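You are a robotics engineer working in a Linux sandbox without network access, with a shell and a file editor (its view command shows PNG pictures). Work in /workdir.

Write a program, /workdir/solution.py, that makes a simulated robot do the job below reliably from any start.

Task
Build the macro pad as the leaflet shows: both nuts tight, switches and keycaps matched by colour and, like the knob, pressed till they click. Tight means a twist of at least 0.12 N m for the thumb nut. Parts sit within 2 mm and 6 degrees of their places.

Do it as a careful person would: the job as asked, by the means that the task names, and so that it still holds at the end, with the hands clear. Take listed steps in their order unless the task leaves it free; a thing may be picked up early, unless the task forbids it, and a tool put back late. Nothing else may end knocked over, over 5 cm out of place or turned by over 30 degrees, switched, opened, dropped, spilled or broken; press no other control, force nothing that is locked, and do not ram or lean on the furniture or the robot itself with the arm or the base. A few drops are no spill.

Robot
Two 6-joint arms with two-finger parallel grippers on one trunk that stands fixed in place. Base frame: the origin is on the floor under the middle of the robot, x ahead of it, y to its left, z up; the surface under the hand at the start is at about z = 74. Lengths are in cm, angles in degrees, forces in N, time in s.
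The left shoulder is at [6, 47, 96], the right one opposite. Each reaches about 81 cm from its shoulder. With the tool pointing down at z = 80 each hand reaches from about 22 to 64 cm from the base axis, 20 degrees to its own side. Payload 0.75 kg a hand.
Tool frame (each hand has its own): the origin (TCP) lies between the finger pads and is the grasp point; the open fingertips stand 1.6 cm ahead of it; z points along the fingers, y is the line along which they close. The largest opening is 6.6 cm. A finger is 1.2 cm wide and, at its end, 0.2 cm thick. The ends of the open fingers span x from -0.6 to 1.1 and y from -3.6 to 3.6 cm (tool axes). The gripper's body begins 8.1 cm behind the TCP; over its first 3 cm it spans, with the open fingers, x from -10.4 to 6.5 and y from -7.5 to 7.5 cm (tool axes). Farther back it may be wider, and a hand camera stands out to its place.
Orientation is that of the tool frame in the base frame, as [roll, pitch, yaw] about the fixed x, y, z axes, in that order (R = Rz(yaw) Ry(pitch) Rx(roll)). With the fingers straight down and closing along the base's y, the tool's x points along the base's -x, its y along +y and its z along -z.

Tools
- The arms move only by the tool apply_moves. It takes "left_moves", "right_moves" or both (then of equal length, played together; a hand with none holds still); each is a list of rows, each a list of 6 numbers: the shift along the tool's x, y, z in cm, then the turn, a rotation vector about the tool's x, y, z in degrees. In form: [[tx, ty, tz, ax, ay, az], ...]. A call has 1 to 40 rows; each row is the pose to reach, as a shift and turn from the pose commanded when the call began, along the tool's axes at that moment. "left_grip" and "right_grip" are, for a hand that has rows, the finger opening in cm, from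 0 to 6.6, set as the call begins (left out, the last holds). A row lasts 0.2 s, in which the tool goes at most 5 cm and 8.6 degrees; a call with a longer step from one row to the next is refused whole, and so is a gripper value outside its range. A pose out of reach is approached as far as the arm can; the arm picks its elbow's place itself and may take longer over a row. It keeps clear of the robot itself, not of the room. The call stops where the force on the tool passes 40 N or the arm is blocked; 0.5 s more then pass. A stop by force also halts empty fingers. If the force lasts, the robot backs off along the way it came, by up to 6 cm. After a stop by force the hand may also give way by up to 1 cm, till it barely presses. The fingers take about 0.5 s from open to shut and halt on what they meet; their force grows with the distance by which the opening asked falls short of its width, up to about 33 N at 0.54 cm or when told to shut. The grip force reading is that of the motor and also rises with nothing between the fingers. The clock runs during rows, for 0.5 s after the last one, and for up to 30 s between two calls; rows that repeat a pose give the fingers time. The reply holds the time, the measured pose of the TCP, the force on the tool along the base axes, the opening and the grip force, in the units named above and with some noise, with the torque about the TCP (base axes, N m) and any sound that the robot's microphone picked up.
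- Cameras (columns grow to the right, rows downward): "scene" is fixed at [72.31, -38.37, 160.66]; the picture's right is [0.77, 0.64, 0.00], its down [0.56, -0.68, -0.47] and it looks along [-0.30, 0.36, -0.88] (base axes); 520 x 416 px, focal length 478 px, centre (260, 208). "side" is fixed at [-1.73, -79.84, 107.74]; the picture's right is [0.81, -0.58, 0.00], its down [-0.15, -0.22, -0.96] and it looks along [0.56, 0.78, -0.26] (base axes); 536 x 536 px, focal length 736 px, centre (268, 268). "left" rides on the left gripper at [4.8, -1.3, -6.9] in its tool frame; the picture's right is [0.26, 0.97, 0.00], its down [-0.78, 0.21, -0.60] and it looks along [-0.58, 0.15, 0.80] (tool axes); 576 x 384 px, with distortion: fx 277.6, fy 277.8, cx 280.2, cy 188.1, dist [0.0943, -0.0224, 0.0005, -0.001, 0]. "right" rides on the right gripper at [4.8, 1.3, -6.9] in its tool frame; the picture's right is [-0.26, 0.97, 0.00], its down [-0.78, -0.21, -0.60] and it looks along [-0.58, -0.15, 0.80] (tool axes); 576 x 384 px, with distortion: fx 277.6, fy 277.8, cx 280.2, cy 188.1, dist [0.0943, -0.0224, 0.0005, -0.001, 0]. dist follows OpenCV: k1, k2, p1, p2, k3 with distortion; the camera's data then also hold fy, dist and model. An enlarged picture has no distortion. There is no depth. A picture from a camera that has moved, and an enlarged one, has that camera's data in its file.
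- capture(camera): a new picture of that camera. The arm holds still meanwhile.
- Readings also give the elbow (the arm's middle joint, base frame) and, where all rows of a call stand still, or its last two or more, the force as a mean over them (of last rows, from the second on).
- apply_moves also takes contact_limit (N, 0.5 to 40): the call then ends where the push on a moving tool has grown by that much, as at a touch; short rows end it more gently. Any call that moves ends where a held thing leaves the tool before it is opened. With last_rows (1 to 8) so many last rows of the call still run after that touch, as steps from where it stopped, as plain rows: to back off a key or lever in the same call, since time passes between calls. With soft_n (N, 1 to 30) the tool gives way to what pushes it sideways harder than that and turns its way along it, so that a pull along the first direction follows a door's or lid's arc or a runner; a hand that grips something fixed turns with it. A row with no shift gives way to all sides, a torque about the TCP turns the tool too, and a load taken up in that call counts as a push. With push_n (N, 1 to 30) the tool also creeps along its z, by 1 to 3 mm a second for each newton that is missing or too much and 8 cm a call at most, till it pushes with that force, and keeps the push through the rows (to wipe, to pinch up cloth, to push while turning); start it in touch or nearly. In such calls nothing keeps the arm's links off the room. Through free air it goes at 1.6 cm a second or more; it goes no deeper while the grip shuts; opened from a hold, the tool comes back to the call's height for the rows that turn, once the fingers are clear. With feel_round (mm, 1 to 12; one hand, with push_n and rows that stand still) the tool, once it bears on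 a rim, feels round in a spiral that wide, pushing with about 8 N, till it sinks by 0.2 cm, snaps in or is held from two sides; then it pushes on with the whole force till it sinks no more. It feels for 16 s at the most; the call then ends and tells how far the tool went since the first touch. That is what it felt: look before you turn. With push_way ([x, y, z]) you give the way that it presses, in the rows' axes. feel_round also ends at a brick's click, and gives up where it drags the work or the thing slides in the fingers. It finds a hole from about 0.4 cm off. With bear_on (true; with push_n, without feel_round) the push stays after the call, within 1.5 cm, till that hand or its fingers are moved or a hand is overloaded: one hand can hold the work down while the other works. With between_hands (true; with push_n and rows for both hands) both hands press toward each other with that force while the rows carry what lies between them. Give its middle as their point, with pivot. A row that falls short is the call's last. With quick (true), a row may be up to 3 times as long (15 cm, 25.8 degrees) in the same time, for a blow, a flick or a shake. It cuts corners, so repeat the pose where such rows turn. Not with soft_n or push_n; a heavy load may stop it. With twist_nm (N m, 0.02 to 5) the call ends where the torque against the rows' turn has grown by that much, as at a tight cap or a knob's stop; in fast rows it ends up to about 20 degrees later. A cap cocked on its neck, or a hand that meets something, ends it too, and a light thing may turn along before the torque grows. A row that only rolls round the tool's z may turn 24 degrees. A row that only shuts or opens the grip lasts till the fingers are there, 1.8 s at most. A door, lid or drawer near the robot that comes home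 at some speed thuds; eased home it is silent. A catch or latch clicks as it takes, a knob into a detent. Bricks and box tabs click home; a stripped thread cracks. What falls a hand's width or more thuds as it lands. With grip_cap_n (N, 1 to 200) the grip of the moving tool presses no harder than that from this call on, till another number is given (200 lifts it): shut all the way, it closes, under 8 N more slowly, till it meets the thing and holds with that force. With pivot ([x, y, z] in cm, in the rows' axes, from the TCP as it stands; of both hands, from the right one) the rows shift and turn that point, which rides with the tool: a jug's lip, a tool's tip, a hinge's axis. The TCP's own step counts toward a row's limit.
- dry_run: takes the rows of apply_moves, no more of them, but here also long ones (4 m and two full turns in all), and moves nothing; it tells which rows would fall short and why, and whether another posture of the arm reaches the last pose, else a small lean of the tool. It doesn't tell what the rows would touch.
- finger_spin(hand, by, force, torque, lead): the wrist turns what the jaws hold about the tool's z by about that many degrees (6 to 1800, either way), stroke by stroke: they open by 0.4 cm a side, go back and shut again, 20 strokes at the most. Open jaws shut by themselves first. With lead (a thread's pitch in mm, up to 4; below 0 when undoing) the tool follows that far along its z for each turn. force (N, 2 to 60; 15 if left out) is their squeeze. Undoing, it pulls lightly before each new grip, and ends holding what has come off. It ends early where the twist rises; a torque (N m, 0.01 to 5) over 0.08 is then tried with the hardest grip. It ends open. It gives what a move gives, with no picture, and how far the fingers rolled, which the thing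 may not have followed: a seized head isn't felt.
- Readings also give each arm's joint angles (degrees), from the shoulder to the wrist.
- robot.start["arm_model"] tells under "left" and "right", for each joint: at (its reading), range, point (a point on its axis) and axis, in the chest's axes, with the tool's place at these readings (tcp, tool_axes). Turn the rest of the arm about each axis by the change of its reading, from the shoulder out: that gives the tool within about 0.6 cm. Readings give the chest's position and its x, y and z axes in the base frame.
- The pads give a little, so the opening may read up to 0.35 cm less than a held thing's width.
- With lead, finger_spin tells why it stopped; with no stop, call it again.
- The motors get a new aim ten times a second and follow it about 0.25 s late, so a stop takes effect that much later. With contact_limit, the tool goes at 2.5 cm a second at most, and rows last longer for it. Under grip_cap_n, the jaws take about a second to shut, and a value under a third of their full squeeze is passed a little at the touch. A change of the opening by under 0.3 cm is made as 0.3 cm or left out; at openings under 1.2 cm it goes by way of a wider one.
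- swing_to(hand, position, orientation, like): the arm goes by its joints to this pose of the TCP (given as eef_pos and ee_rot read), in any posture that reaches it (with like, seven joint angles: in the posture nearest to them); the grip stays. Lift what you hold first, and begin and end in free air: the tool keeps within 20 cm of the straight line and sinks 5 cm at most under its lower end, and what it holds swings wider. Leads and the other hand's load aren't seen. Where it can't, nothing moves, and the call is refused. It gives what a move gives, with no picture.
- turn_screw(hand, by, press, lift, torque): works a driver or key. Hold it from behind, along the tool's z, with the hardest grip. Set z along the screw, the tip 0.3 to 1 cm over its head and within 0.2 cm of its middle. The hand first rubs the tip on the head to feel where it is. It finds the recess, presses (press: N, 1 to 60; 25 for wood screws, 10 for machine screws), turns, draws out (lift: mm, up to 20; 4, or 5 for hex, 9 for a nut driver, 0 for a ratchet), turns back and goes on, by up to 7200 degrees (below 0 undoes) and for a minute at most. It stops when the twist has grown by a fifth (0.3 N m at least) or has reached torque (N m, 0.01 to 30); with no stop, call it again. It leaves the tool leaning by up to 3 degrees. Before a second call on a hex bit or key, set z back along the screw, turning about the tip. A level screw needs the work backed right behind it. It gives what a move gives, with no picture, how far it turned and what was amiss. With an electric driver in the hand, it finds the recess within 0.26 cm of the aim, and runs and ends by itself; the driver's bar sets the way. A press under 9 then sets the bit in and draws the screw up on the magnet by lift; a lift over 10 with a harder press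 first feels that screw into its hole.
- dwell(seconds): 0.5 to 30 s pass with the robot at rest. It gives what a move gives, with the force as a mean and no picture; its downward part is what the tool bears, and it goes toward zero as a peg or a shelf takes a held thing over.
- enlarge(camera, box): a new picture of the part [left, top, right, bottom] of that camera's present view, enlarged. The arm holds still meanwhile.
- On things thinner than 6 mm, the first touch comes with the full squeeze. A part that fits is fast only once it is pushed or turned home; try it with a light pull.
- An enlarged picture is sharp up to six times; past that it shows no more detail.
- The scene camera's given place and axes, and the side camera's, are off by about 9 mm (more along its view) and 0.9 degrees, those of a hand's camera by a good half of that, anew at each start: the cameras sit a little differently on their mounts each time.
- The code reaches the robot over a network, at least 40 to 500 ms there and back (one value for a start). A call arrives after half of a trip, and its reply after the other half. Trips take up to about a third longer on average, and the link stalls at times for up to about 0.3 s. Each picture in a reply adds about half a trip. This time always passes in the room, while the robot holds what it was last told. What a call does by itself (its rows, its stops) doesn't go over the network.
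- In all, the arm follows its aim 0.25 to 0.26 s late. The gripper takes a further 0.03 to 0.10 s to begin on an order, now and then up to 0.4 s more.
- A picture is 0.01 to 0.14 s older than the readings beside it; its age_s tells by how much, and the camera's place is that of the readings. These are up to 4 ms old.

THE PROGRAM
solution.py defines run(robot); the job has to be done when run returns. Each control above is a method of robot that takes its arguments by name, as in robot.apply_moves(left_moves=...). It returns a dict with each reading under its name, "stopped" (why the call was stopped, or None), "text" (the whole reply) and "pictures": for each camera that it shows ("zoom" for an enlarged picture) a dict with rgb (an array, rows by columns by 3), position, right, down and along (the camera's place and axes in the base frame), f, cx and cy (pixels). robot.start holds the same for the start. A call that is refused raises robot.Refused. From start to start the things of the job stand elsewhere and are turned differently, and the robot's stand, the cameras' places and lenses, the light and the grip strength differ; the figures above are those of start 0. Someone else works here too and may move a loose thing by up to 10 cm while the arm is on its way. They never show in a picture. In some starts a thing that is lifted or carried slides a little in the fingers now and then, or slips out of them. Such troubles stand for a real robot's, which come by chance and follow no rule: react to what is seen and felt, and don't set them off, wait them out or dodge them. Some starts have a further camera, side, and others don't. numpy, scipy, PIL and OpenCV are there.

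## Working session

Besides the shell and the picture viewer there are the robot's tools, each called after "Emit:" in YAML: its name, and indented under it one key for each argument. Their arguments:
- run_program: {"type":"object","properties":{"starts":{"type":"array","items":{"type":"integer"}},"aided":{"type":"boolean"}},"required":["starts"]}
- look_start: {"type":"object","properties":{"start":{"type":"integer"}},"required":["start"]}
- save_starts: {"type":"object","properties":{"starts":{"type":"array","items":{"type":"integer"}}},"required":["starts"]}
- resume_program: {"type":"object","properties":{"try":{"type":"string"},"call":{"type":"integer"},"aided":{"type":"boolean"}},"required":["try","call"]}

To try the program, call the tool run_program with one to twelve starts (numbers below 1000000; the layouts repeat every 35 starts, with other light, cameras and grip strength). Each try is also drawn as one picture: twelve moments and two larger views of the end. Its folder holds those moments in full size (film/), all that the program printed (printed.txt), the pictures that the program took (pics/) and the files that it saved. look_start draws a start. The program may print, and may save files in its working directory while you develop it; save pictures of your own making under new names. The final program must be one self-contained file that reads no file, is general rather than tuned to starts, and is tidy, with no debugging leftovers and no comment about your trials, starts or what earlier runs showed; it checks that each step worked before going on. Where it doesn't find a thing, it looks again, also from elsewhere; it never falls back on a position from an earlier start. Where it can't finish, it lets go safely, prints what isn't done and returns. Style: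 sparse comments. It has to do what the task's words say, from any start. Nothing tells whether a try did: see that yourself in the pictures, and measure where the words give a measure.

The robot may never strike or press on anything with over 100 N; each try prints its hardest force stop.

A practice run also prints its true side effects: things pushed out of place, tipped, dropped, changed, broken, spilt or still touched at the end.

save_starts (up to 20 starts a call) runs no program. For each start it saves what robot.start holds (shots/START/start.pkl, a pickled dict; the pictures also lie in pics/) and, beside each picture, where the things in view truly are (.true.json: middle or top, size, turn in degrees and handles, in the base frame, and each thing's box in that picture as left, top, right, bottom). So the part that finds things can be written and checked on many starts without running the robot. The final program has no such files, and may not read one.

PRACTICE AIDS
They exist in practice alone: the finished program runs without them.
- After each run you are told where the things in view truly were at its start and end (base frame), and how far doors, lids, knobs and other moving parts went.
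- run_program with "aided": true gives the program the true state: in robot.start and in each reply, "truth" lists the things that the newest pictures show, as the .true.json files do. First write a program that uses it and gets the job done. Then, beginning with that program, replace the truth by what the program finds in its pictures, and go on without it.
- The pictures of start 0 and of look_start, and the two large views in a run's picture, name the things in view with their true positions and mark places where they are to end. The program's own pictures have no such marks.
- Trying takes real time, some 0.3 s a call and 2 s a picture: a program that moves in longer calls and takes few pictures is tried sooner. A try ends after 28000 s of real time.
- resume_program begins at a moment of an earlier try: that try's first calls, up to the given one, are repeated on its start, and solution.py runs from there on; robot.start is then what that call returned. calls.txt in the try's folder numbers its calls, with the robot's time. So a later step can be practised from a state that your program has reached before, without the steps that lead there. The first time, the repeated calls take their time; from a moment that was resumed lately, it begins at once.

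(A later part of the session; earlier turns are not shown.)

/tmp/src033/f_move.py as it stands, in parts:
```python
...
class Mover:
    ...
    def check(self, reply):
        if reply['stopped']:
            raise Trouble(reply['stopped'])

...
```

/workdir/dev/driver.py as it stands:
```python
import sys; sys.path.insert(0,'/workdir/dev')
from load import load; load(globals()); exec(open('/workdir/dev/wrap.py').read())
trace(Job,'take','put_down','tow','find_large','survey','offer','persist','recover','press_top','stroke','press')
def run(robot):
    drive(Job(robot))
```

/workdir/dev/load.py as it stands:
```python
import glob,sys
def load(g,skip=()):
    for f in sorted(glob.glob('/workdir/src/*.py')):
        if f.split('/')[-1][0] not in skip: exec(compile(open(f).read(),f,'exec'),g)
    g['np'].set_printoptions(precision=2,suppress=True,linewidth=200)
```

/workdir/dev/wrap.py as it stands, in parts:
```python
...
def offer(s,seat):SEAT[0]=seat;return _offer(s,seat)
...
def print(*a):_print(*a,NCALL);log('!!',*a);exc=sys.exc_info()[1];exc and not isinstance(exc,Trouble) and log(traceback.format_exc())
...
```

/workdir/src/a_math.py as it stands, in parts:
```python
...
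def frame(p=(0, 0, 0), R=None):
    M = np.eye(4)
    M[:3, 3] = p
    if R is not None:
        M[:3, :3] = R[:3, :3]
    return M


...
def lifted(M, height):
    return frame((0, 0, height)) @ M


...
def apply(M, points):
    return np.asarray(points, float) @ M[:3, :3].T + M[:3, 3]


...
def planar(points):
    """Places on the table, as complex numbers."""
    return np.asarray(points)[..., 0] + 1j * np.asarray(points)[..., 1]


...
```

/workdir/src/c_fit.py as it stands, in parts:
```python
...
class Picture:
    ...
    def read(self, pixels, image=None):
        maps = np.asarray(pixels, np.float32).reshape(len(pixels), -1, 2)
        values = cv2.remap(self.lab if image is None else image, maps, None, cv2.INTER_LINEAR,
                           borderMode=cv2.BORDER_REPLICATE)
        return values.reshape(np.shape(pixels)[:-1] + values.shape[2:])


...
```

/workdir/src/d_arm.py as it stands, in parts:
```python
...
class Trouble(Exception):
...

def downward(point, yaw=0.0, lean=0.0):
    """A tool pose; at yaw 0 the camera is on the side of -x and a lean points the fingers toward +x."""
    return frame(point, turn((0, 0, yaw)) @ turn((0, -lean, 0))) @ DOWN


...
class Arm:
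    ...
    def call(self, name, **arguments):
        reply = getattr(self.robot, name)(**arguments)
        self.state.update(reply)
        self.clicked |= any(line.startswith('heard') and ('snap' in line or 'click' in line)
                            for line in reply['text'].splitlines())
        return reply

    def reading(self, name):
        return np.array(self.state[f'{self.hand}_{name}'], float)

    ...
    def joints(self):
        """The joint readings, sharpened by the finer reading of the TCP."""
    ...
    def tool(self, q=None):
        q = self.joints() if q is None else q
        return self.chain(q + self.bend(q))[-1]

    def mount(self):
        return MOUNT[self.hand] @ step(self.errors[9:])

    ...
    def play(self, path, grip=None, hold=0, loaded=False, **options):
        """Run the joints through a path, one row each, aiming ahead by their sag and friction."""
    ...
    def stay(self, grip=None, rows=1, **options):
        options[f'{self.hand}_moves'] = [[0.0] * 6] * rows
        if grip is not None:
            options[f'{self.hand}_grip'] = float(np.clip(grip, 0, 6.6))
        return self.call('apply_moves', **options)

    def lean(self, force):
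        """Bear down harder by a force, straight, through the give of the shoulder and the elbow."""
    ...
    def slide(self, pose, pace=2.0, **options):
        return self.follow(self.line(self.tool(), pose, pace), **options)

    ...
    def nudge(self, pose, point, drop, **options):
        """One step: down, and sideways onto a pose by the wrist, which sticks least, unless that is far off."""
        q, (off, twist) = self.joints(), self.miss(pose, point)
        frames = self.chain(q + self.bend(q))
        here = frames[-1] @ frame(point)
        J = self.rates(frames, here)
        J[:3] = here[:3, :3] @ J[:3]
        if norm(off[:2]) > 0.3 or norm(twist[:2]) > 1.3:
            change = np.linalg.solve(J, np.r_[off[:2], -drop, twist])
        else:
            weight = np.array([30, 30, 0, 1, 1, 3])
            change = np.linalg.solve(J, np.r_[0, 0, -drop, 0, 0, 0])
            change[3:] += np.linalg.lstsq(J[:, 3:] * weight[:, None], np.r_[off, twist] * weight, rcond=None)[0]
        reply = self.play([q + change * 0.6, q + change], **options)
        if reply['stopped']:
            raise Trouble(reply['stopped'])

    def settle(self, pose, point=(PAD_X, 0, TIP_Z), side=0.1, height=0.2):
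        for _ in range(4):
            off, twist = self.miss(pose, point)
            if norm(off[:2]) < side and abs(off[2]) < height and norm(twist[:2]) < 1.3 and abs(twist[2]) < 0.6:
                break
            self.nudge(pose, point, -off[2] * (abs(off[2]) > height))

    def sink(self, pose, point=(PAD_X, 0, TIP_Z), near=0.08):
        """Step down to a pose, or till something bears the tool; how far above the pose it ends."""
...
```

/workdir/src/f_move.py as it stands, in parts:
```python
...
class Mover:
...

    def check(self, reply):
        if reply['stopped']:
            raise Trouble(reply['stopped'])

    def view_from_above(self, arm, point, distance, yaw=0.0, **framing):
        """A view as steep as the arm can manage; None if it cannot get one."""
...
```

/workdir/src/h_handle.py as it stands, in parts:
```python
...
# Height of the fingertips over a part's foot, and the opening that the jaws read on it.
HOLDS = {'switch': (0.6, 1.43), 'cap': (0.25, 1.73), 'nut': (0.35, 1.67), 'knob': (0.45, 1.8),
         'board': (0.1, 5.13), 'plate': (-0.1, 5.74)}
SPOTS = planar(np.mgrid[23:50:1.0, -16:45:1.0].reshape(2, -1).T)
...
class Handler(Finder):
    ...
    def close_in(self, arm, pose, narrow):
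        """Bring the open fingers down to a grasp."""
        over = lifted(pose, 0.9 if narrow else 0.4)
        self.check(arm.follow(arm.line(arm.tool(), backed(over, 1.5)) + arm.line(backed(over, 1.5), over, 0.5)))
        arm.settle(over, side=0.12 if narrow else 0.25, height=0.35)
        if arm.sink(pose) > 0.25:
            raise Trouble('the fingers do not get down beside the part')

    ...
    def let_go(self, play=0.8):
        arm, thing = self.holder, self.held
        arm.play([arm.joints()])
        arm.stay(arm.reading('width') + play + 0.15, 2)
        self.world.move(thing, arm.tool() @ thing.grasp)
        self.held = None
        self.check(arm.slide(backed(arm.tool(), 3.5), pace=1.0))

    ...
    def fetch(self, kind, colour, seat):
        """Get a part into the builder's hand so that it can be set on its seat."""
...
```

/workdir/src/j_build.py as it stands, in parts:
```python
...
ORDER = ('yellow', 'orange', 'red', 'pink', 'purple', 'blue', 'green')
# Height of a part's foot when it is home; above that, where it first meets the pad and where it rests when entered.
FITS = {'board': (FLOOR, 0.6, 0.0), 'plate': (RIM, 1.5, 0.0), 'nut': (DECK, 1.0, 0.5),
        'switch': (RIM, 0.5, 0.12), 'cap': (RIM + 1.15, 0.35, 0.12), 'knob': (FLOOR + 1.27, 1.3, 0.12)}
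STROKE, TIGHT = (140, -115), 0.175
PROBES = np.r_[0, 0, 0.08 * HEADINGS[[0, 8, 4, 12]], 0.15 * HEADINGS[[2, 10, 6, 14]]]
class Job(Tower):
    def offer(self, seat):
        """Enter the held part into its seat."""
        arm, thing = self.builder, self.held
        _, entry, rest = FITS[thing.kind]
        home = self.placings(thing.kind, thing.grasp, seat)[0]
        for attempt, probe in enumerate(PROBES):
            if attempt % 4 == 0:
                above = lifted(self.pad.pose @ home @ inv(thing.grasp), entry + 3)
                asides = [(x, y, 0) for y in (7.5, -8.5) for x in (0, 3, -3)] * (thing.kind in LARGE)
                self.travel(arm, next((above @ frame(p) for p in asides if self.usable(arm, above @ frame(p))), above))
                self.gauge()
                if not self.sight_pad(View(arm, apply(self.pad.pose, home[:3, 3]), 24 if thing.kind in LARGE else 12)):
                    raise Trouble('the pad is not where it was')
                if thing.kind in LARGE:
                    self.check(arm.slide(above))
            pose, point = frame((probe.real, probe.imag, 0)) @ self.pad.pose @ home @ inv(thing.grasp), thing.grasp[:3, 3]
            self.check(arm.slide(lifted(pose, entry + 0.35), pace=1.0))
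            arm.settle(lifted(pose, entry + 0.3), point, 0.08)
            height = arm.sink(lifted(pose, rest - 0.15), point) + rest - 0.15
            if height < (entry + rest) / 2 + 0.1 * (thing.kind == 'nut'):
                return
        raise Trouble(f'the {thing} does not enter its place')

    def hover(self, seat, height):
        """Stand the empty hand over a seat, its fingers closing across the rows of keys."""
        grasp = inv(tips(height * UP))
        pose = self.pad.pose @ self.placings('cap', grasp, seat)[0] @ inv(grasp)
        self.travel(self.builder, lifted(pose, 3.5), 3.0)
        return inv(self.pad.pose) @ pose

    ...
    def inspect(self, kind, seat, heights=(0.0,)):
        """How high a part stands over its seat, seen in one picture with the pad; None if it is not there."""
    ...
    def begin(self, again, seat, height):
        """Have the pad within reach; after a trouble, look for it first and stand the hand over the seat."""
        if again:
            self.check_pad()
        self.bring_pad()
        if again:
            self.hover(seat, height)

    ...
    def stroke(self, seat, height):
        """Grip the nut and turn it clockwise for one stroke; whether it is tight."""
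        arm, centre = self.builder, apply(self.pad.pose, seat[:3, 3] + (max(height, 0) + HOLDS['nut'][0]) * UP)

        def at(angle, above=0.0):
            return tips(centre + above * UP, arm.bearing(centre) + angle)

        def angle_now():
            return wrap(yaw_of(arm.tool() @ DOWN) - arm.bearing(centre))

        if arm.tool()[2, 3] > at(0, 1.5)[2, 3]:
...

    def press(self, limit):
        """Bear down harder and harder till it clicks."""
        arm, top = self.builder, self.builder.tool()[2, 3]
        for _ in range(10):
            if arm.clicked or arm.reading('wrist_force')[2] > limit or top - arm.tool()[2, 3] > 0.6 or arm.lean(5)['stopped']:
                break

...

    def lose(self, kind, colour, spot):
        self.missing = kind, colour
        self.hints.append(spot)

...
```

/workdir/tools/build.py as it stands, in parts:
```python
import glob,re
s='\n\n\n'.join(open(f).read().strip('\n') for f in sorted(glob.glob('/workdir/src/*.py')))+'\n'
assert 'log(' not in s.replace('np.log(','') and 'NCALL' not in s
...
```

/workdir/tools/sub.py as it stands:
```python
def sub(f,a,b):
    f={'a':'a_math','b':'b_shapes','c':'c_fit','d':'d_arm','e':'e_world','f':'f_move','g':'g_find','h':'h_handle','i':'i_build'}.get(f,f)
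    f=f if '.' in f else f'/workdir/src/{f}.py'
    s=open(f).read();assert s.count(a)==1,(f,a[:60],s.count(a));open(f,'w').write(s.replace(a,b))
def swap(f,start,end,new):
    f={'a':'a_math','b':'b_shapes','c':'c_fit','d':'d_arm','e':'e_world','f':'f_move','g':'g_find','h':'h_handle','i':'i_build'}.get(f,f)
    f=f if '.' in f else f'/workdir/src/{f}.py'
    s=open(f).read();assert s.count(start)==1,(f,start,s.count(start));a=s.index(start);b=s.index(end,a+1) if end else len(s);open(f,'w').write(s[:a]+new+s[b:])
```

```bash
cd /workdir && sed -n 840,868p runs/034_start70/log.txt | cut -c1-200; sed -n 1700,1704p runs/034_start73/log.txt | cut -c1-120;  sed -n 1717,1719p runs/034_start72/log.txt | cut -c1-120; sed -n 1477,1479p runs/034_start71/log.txt | cut -c1-120; cat tools/col3.py | head -30; cat tools/mont.py
```

```text
>> take yellow switch way(right a180 s0 l14 o2.8 c2.3 [23. -1.]) [1063]
525 972s l apply 17r -> [25.81, 39.79, 98.0] F[3.7, -1.3, 1.4] Tz-0.03 w6.6 g0.0 
526 979s r apply 34r grip=2.83 -> [19.13, -3.39, 80.69] F[-1.5, -4.5, 0.9] Tz-0.07 w2.76 g0.0 right hand out of reach, approached as far as the arm can: row 33 (row 33: the arm would m
527 980s r apply 4r grip=2.83 -> [19.02, -3.07, 80.76] F[-1.5, -4.9, 1.3] Tz-0.1 w2.76 g0.1 right hand out of reach, approached as far as the arm can: row 2 (row 2: the arm would mee
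528 980s r enlar camera=right box=[208, 64, 362, 167] 
      identify switch 0.75 373 [-0.08 -0.01  0.21  0.28  0.03 -6.44] [ 0.02 -0.86]
529 981s r apply 11r -> [19.02, -3.05, 80.77] F[-2.8, -4.3, 1.3] Tz-0.08 w2.76 g0.0 right hand out of reach, approached as far as the arm can: row 1 (row 1: the arm would mee
530 982s r apply 2r -> [19.02, -3.03, 80.77] F[-1.3, -4.9, 1.9] Tz-0.08 w2.76 g0.0 right hand out of reach, approached as far as the arm can: row 1 (row 1: the arm would mee
531 983s r apply 2r -> [19.02, -3.02, 80.78] F[-1.3, -4.0, 0.9] Tz-0.08 w2.76 g0.0 right hand out of reach, approached as far as the arm can: row 1 (row 1: the arm would mee
532 984s r apply 2r -> [19.06, -2.99, 80.76] F[-1.4, -4.2, 1.6] Tz-0.07 w2.76 g0.1 right hand out of reach, approached as far as the arm can: row 1 (row 1: the arm would mee
533 984s r apply 2r -> [19.07, -2.98, 80.76] F[-1.0, -3.6, 0.6] Tz-0.07 w2.76 g0.1 right hand out of reach, approached as far as the arm can: row 1 (row 1: the arm would mee
534 985s r apply 2r -> [19.07, -2.97, 80.76] F[-1.7, -3.7, 1.0] Tz-0.08 w2.76 g0.0 right hand out of reach, approached as far as the arm can: row 1 (row 1: the arm would mee
535 986s r apply 2r -> [19.03, -2.96, 80.64] F[-1.7, -3.6, 1.1] Tz-0.02 w2.76 g0.1 
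536 987s r apply 2r -> [19.27, -2.96, 80.49] F[0.0, 0.6, 1.2] Tz-0.04 w2.76 g0.2 
537 988s r apply 2r -> [19.33, -2.88, 80.48] F[0.1, 0.5, 1.1] Tz0.05 w2.76 g0.1 
538 989s r apply 2r -> [19.35, -2.88, 80.35] F[0.4, -1.0, 1.1] Tz0.07 w2.76 g0.1 
539 990s r apply 2r -> [19.36, -2.91, 80.35] F[0.3, 0.2, 1.3] Tz0.06 w2.76 g0.1 
540 991s r apply 2r -> [19.39, -2.83, 80.34] F[0.0, -0.6, 1.4] Tz0.06 w2.76 g0.0 
541 992s r apply 2r -> [19.39, -2.91, 79.98] F[0.3, -2.3, 0.7] Tz-0.01 w2.76 g0.1 
542 993s r apply 2r -> [19.46, -3.05, 79.69] F[-1.0, -3.4, 1.1] Tz0.04 w2.76 g0.0 
543 994s r apply 2r -> [19.56, -2.86, 79.55] F[-0.1, -1.8, 1.3] Tz0.02 w2.76 g0.0 
544 995s r apply 2r -> [19.59, -2.81, 79.39] F[-0.3, -0.6, 1.0] Tz0.06 w2.76 g0.0 
545 996s r apply 2r -> [19.69, -2.72, 79.28] F[0.3, 0.4, 0.8] Tz0.02 w2.76 g0.1 
546 997s r apply 2r -> [19.69, -2.73, 79.25] F[0.8, 1.4, 1.0] Tz0.08 w2.76 g0.1 
547 998s r apply 2r -> [19.64, -2.69, 79.11] F[0.9, 1.3, 0.2] Tz0.0 w2.76 g0.1 
548 999s r apply 2r -> [19.77, -2.8, 78.98] F[0.5, -0.2, 1.5] Tz0.06 w2.76 g0.1 
549 1000s r apply 2r -> [19.73, -2.67, 78.82] F[0.0, 1.6, 1.0] Tz0.04 w2.76 g0.1 
      sink 2.94 [-2.32 -0.   -2.94] [-0.73 -0.54 -0.26]
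!! the yellow switch: the fingers do not get down beside the part
>> take knob way(left a255 s0 l0 o3.2 c0.0 None) [2209]
1061 1853s r apply 30r -> [26.02, -40.28, 97.78] F[2.5, 1.2, 0.3] Tz0.01 w3.2 g0.0 
1062 1858s l apply 21r grip=3.20 -> [42.37, 10.75, 80.39] F[-3.8, 5.6, 0.7] Tz0.04 w3.2 g0.0 
1063 1858s l enlar camera=left box=[202, 61, 362, 168] 
      identify knob 0.52 277 [0.21 0.23 0.11 0.26 0.69 2.63] 
1118 2136s r apply 19r grip=3.20 -> [46.15, -20.56, 80.35] F[-4.9, -3.8, 0.2] Tz-0.05 w3.02 g0.2 
1119 2136s r enlar camera=right box=[190, 63, 354, 172] 
      identify knob 0.72 280 [-0.1  -0.1   0.1   0.04  0.31 -1.76] 
948 2008s r apply 21r grip=3.20 -> [52.14, -14.17, 80.49] F[-3.8, -2.7, 1.0] Tz-0.08 w3.3 g0.1 
949 2008s r enlar camera=right box=[189, 45, 356, 157] 
      identify knob 0.65 283 [-0.05  0.01  0.06 -0.08  0.55 -0.58] 
import sys,json,glob,re; sys.path.insert(0,'/workdir/dev')
from load import load; load(globals()); import os; os.chdir('/tmp'); _search=search; exec(open('/workdir/dev/wrap.py').read())
class RB: start={}
def zooms(d):
    calls=[int(l.split()[0]) for l in open(d+'/log.txt') if re.match(r'\d+ \d+s . enlar',l)]
    files=sorted(glob.glob(d+'/pics/*_zoom.png'),key=lambda f:int(f.split('/')[-1].split('_')[0]))
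    return dict(zip(calls,files))
def pic(f):
    d=json.load(open(f[:-3]+'json'));d['rgb']=cv2.imread(f)[...,::-1]
    return Picture(d),frame(d['position'],np.c_[d['right'],d['down'],d['along']])
if __name__=='__main__':
  out=[]
  for d in sorted(glob.glob('/workdir/runs/03[23]_*')):
    sn=glob.glob(d+'/*_s0.pkl')
    if not sn:continue
    job=restore(sn[0],RB());Z=zooms(d);want=None;seen={}
    for l in open(d+'/log.txt'):
        m=re.match(r'>> take (\w+) (switch|cap) way\((\w+)',l)
        if m:want=m.groups()
        m=re.match(r'(\d+) \d+s . enlar',l)
        if m:n=int(m.group(1))
        if 'identify' in l and want:
            c,k,h=want;want=None;seen[c,k,h]=seen.get((c,k,h),0)+1
            if l.split()[1]!=k or float(l.split()[2])<0.6 or seen[c,k,h]>1 or n not in Z:continue
            p,C=pic(Z[n]);ray=unit(p.ray(p.size/2));P=[frame(ray*dd,C[:3,:3].T@turn((0,0,a)))@frame((0,0,-.7)) for dd in(13.2,14.2) for a in range(0,90,15)]
            f=_search(p,SHAPES[k],P,1.0,(.5,.5,.8,5,5,10),0.06,3)[0]
            if f.score<0.6:continue
            shown=~hidden(apply(f.pose,PAINTED[k]),[(SHAPES[k],f.pose)],0.06)
            out.append(dict(run=d[-8:],kind=k,colour=c,rgb=p.read(p.project(apply(f.pose,PAINTED[k]))[None],p.rgb)[0],shown=shown,white=job.arms[h=='right'].white))
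  pickle.dump(out,open('/tmp/near.pkl','wb'));print(len(out))
import sys,cv2,numpy as np
def mont(files,out,cols=3,scale=1.0,labels=None):
    ims=[cv2.imread(f) if isinstance(f,str) else f for f in files]
    ims=[cv2.resize(i,None,fx=scale,fy=scale,interpolation=cv2.INTER_AREA if scale<1 else cv2.INTER_CUBIC) for i in ims]
    h=max(i.shape[0] for i in ims);w=max(i.shape[1] for i in ims)
    rows=(len(ims)+cols-1)//cols
    M=np.zeros((rows*h,cols*w,3),np.uint8)
    for k,i in enumerate(ims):
        r,c=divmod(k,cols);M[r*h:r*h+i.shape[0],c*w:c*w+i.shape[1]]=i
        l=labels[k] if labels else (files[k][-28:] if isinstance(files[k],str) else str(k))
        cv2.putText(M,l,(c*w+4,r*h+14),0,0.45,(0,255,255),1)
    cv2.imwrite(out,M)
if __name__=='__main__':
    mont(sys.argv[4:],sys.argv[1],int(sys.argv[2]),float(sys.argv[3]))
```

```bash
cd /workdir && cat > tools/zp.py <<'E'
import sys,re,glob
def zooms(d):
    calls=[int(l.split()[0]) for l in open(d+'/log.txt') if re.match(r'\d+ \d+s . enlar',l)]
    files=sorted(glob.glob(d+'/pics/*_zoom.png'),key=lambda f:int(f.split('/')[-1].split('_')[0]))
    return dict(zip(calls,files))
if __name__=='__main__':
    z=zooms(sys.argv[1]);print(' '.join(z[int(n)] for n in sys.argv[2:]))
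E
python tools/mont.py view/m.png 3 0.85 $(python tools/zp.py runs/034_start73 1063) $(python tools/zp.py runs/034_start72 1119) $(python tools/zp.py runs/034_start71 949) runs/034_start73/ov/1063.jpg runs/034_start72/ov/1119.jpg runs/034_start71/ov/949.jpg; grep -n "out of reach" runs/034_start70/calls.txt | head -3 | cut -c1-400
```

```text
(no output)
```

View /workdir/view/m.png

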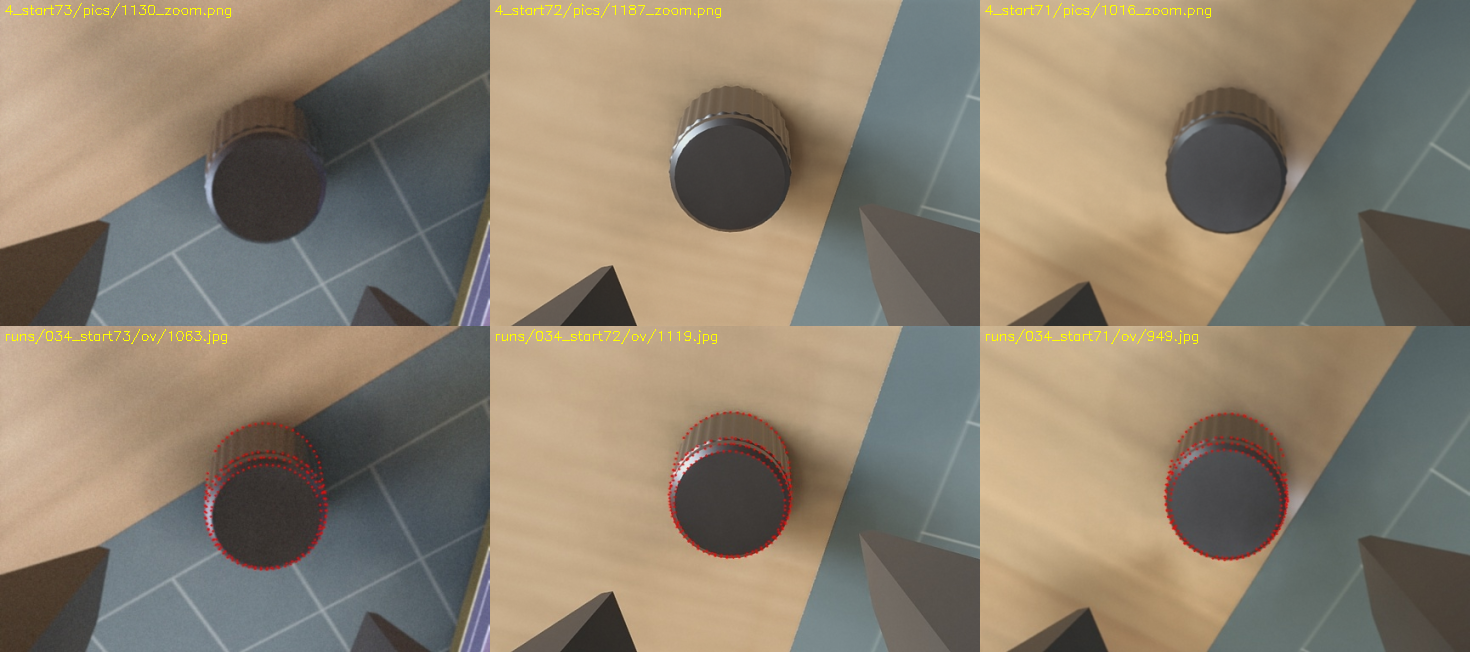

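```bash
cd /workdir && grep -c "out of reach" runs/034_start*/log.txt; grep -h "out of reach" runs/034_start7[1-9]/log.txt | cut -c1-220 | head -20; grep -A24 ">> press_top" runs/034_start73/log.txt | grep -v "pad 0" | cut -c1-160 | sed -n 1,46p
```

```text
runs/034_start70/log.txt:40
runs/034_start71/log.txt:0
runs/034_start72/log.txt:0
runs/034_start73/log.txt:0
runs/034_start74/log.txt:0
runs/034_start75/log.txt:0
runs/034_start76/log.txt:0
runs/034_start77/log.txt:0
runs/034_start78/log.txt:0
runs/034_start79/log.txt:0
runs/034_start80/log.txt:0
runs/034_start81/log.txt:0
>> press_top switch   [1075]
484 928s l apply 6r grip=3.00 -> [45.47, 20.0, 82.14] F[2.5, -2.6, -2.7] Tz0.01 w3.04 g0.0 
485 928s l enlar camera=left box=[170, 39, 390, 186] 
   INSPECT switch 0.66 [ 0.02  0.   -0.02  0.17  0.83  0.05] 
486 930s l apply 6r grip=0.65 -> [45.48, 20.05, 79.43] F[0.3, 0.0, 0.9] Tz0.0 w0.7 g0.0 
487 931s l apply 2r -> [45.43, 20.09, 79.2] F[-1.5, 1.1, 0.9] Tz0.03 w0.7 g0.1 
488 932s l apply 2r -> [45.43, 20.07, 79.04] F[-0.1, 0.1, 1.5] Tz0.04 w0.7 g0.0 
489 933s l apply 2r -> [45.46, 20.06, 78.86] F[-1.4, 0.7, 1.8] Tz0.04 w0.7 g0.1 
490 934s l apply 2r -> [45.47, 20.08, 78.75] F[-1.0, 1.3, 3.0] Tz0.04 w0.7 g0.1 
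491 936s l apply 2r -> [45.48, 20.07, 78.74] F[-1.8, 0.5, 4.8] Tz-0.02 w0.7 g0.1 
492 937s l apply 2r -> [45.5, 20.06, 78.74] F[-2.0, 1.7, 5.4] Tz0.0 w0.7 g0.0 
493 938s l apply 2r -> [45.5, 20.06, 78.74] F[-1.1, 0.9, 8.6] Tz0.04 w0.7 g0.1 
      sink 0.47 [-0.04  0.02 -0.47] [ 0.05 -0.09 -0.03]
>> press 30 [1088]
494 939s l apply 4r -> [45.51, 20.06, 78.73] F[-2.1, 1.3, 12.0] Tz0.02 w0.7 g0.0 
495 941s l apply 4r -> [45.51, 20.06, 78.71] F[-1.3, 1.0, 17.5] Tz0.05 w0.7 g0.1 
496 942s l apply 4r -> [45.52, 20.06, 78.6] F[-1.7, 1.0, 18.6] Tz0.0 w0.7 g0.0 heard: snap
<< press 
497 943s l apply 2r -> [45.5, 20.07, 78.62] F[-1.1, -0.2, -0.4] Tz-0.02 w0.7 g0.2 
498 945s l apply 6r -> [45.39, 20.18, 81.49] F[0.5, -0.8, -2.2] Tz0.02 w0.7 g0.0 
499 946s l apply 2r grip=3.00 -> [45.48, 20.11, 81.59] F[0.8, -0.8, -2.4] Tz0.04 w3.0 g0.0 
<< press_top 
500 946s l enlar camera=left box=[164, 42, 390, 193] 
--
>> press_top switch   [1163]
528 987s l apply 6r grip=3.00 -> [43.28, 21.66, 82.07] F[-4.0, 3.2, 1.1] Tz0.08 w3.04 g0.0 
529 987s l enlar camera=left box=[169, 43, 388, 189] 
   INSPECT switch 0.66 [ 0.02  0.01  0.04 -0.47  0.87 -0.63] 
530 989s l apply 6r grip=0.65 -> [43.36, 21.58, 79.56] F[-0.1, -1.4, 1.7] Tz0.07 w0.7 g0.0 
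531 990s l apply 2r -> [43.46, 21.57, 79.42] F[1.0, -0.5, 1.8] Tz-0.02 w0.7 g0.0 
532 991s l apply 2r -> [43.45, 21.62, 79.43] F[1.1, -1.5, -1.4] Tz0.07 w0.7 g0.2 
533 992s l apply 2r -> [43.4, 21.64, 79.23] F[-1.2, 0.9, 1.4] Tz-0.05 w0.7 g0.1 
534 993s l apply 2r -> [43.38, 21.68, 79.0] F[-0.9, 1.3, 1.6] Tz-0.04 w0.7 g0.0 
535 994s l apply 2r -> [43.39, 21.66, 78.78] F[-0.9, 0.6, 1.8] Tz0.04 w0.7 g0.1 
536 995s l apply 2r -> [43.41, 21.64, 78.74] F[-1.4, 0.8, 4.3] Tz-0.02 w0.7 g0.2 
537 996s l apply 2r -> [43.42, 21.64, 78.73] F[-0.9, 1.3, 7.3] Tz-0.02 w0.7 g0.5 
      sink 0.39 [-0.03  0.01 -0.39] [ 0.38 -0.1  -0.05]
>> press 30 [1173]
538 998s l apply 4r -> [43.41, 21.64, 78.7] F[-1.7, 1.3, 11.8] Tz0.0 w0.7 g0.3 
539 1000s l apply 4r -> [43.41, 21.64, 78.69] F[-1.9, 1.8, 16.8] Tz0.03 w0.7 g0.3 
540 1001s l apply 4r -> [43.43, 21.65, 78.6] F[-2.0, 3.1, 19.8] Tz-0.01 w0.7 g0.1 heard: snap
<< press 
541 1002s l apply 1r -> [43.41, 21.65, 78.62] F[0.0, -0.4, 1.9] Tz-0.04 w0.7 g0.3 
542 1004s l apply 7r -> [43.34, 21.64, 81.49] F[-1.1, -0.5, -4.0] Tz0.03 w0.7 g0.1 
543 1005s l apply 2r grip=3.00 -> [43.54, 21.5, 81.77] F[2.6, -1.9, -2.2] Tz0.04 w3.0 g0.1 
<< press_top 
```

```bash
cd /workdir && cp -r src /tmp/src_ctx5 && PYTHONPATH=tools python - <<'E'
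from sub import *
sub('d',"""        self.clicked |= any(line.startswith('heard') and ('snap' in line or 'click' in line)
                            for line in reply['text'].splitlines())
        return reply
""","""        heard = ' '.join(line for line in reply['text'].splitlines() if line.startswith('heard'))
        self.clicked = (self.clicked or 'snap' in heard or 'click' in heard) and 'pop' not in heard
        return reply
""")
sub('d',"""def downward(""","""def check(reply):
    if reply['stopped'] or 'out of reach' in reply['text']:
        raise Trouble(reply['stopped'] or 'the arm does not get there')


def downward(""")
sub('d',"""        reply = self.play([q + change * 0.6, q + change], **options)
        if reply['stopped']:
            raise Trouble(reply['stopped'])
""","""        check(self.play([q + change * 0.6, q + change], **options))
""")
sub('f',"""    def check(self, reply):
        if reply['stopped']:
            raise Trouble(reply['stopped'])

""","")
import glob
for f in glob.glob('src/*.py'):
    s=open(f).read();open(f,'w').write(s.replace('self.check(','check('))
sub('h',"""HOLDS = {'switch': (0.6, 1.43), 'cap': (0.25, 1.73), 'nut': (0.35, 1.67), 'knob': (0.45, 1.8),
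         'board': (0.1, 5.13), 'plate': (-0.1, 5.74)}""","""HOLDS = {'switch': (0.32, 1.46), 'cap': (0.08, 1.73), 'nut': (0.12, 1.67), 'knob': (0.12, 1.8),
         'board': (0.03, 5.13), 'plate': (-0.45, 5.74)}""")
swap('j_build',"    def press(self, limit):","    def lose(","""    def press(self, pose):
        \"\"\"Bear down with the fingertips, harder and harder, till it clicks.\"\"\"
        arm = self.builder
        check(arm.slide(lifted(pose, 0.8), pace=1.0, grip=0.65))
        arm.settle(lifted(pose, 0.7), side=0.08)
        arm.sink(lifted(pose, -0.3))
        top = arm.tool()[2, 3]
        for _ in range(10):
            if arm.clicked or arm.reading('wrist_force')[2] > 32 or top - arm.tool()[2, 3] > 0.6 or arm.lean(5)['stopped']:
                break
        arm.play([arm.joints()])
        check(arm.slide(lifted(pose, 1.5), pace=1.0))

    def click(self, again, kind, colour, place):
        arm, seat, heights = self.builder, frame((*place, FITS[kind][0])), (0, 0.2, 0.4)
        self.begin(again, seat, TOPS[kind])
        if not again or self.inspect(kind, seat, heights) is None:
            self.fetch(kind, colour, seat)
            arm.clicked = False
            self.offer(seat)
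            self.let_go()
        for presses in range(4):
            on_top = self.hover(seat, TOPS[kind])
            height = self.inspect(kind, seat, heights)
            if height is None:
                self.lose(kind, colour, planar(apply(self.pad.pose, seat[:3, 3])))
                raise Trouble(f'the {kind} is not in its place')
            if height < 0.2 and (arm.clicked or presses > 1):
                return self.mount(kind, seat)
            self.press(lifted(self.pad.pose @ on_top, height))
        raise Trouble(f'the {kind} does not click home')

""")
sub('j_build',"""'switch': (RIM, 0.5, 0.12), 'cap'""","""'switch': (RIM, 0.5, 0.15), 'cap'""")
sub('j_build',"STROKE, TIGHT =","TOPS = {'switch': 1.15, 'cap': 1.15, 'knob': 1.55}\nSTROKE, TIGHT =")
sub('j_build',"(max(height, 0) + HOLDS['nut'][0]) * UP","(max(height, 0) + 0.35) * UP")
E
sed -i "s/'press_top',//" dev/driver.py; grep -n "check(" src/*.py | wc -l
```

```text
17
```

```bash
cd /workdir && PYTHONPATH=tools python - <<'E'
from sub import *
swap('j_build',"    def press(self, pose):","    def click(","""    def bear(self, limit):
        \"\"\"Bear down harder and harder till it clicks.\"\"\"
        arm, top = self.builder, self.builder.tool()[2, 3]
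        for _ in range(10):
            if arm.clicked or arm.reading('wrist_force')[2] > limit or top - arm.tool()[2, 3] > 0.6 or arm.lean(5)['stopped']:
                break

    def press(self, pose):
        \"\"\"Press a part home with the fingertips on its top.\"\"\"
        arm = self.builder
        check(arm.slide(lifted(pose, 0.8), pace=1.0, grip=0.65))
        arm.settle(lifted(pose, 0.7), side=0.08)
        arm.sink(lifted(pose, -0.3))
        self.bear(32)
        arm.play([arm.joints()])
        check(arm.slide(lifted(pose, 1.5), pace=1.0))

""")
sub('j_build',"""            self.offer(seat)
            self.let_go()
        for presses""","""            self.offer(seat)
            if kind != 'switch':
                self.bear(15)
            self.let_go()
        for presses""")
sub('j_build',"""# Height of a part's foot when it is home; above that, where it first meets the pad and where it rests when entered.
FITS = {'board': (FLOOR, 0.6, 0.0), 'plate': (RIM, 1.5, 0.0), 'nut': (DECK, 1.0, 0.5),
        'switch': (RIM, 0.5, 0.15), 'cap': (RIM + 1.15, 0.35, 0.12), 'knob': (FLOOR + 1.27, 1.3, 0.12)}""",
"""# Height of a part's foot when home; above that: where it first meets the pad, counts as entered, and comes to rest.
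FITS = {'board': (FLOOR, 0.6, 0.3, 0.0), 'plate': (RIM, 1.5, 0.45, 0.0), 'nut': (DECK, 1.0, 0.8, 0.5),
        'switch': (RIM, 0.5, 0.27, 0.15), 'cap': (RIM + 1.15, 0.35, 0.235, 0.12), 'knob': (FLOOR + 1.27, 1.3, 0.6, 0.12)}""")
sub('j_build',"_, entry, rest = FITS","_, entry, entered, rest = FITS")
sub('j_build',"""            height = arm.sink(lifted(pose, rest - 0.15), point) + rest - 0.15
            if height < (entry + rest) / 2 + 0.1 * (thing.kind == 'nut'):
                return""","""            if arm.sink(lifted(pose, rest - 0.15), point) + rest - 0.15 < entered:
                return""")
sub('h',"""        arm.play([arm.joints()])
        arm.stay(arm.reading('width') + play + 0.15, 2)
""","""        if not arm.clicked:
            arm.play([arm.joints()])
        arm.stay(arm.reading('width') + play + 0.15, 2)
        if arm.clicked:
            arm.play([arm.joints()])
""")
E
grep -h -B3 -A3 "sink" runs/034_start71/log.txt | grep -A0 "sink" | sed -n 1,14p; python - <<'E'
import glob,re,numpy as np,collections
for f in sorted(glob.glob('/workdir/runs/034_*/log.txt')):
    cur=None;D=collections.defaultdict(list);ino=False
    for l in open(f):
        if l.startswith('>> persist'):cur=' '.join(l.split()[2:5])
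        if l.startswith('>> offer'):ino=True
        if l.startswith('<< offer') or l.startswith('!!'):ino=False
        if ino and 'sink' in l:
            k=next((k for k in('switch','cap','knob','nut','board','plate') if k in cur),'?');D[k].append(round(float(l.split()[1])-0.15,2))
    print(f[14:25],{k:v for k,v in D.items() if k not in('switch','cap','knob')})
E
```

```text
      sink -0.01 [ 0.04 -0.    0.01] [-1.12 -0.45 -0.26]
--
      sink 0.71 [-0.11  0.08 -0.71] [-0.4  -0.17  0.06]
--
      sink 0.2 [ 0.02  0.04 -0.2 ] [-0.15 -0.09  0.03]
--
      sink 0.08 [ 0.07 -0.01 -0.08] [ 0.02 -0.12  0.18]
--
      sink 0.21 [-0.05  0.01 -0.21] [0.31 0.41 0.02]
--
      sink -0.05 [-0.02  0.04  0.05] [0.1  0.01 0.1 ]
--
      sink 0.1 [-0.03 -0.04 -0.1 ] [-0.41 -0.15  0.11]
--
034_start70 {'board': [0.52, 0.09], 'plate': [1.52, 1.49, 1.52, 0.01], 'nut': [-0.01, 0.34]}
034_start71 {'board': [0.56, 0.05], 'plate': [0.06], 'nut': [-0.05, 0.38, -0.01]}
034_start72 {'board': [0.12], 'plate': [1.46, 0.04], 'nut': [-0.04, -0.03]}
034_start73 {'board': [0.1], 'plate': [0.01], 'nut': [0.42, 0.46, 0.4, 0.31, -0.06]}
034_start74 {'board': [0.05], 'plate': [0.03], 'nut': [-0.05, -0.05]}
034_start75 {'board': [0.09], 'plate': [1.52, 1.47, 1.54, 1.46, 0.03], 'nut': [-0.04, -0.04]}
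034_start76 {'board': [0.11], 'plate': [0.09], 'nut': [0.38, 0.36, 0.35, -0.04]}
034_start77 {}
034_start78 {'board': [0.06], 'plate': [0.05], 'nut': [0.56, 0.4, 0.54, 0.45, -0.02, -0.06]}
034_start79 {'board': [0.7, 0.11], 'plate': [0.04], 'nut': [-0.03, 0.35, -0.03]}
034_start80 {'board': [0.07], 'plate': [0.08], 'nut': [-0.07, -0.03]}
034_start81 {'board': [0.08], 'plate': [1.47, 0.06], 'nut': [0.43, -0.02, -0.05]}
```

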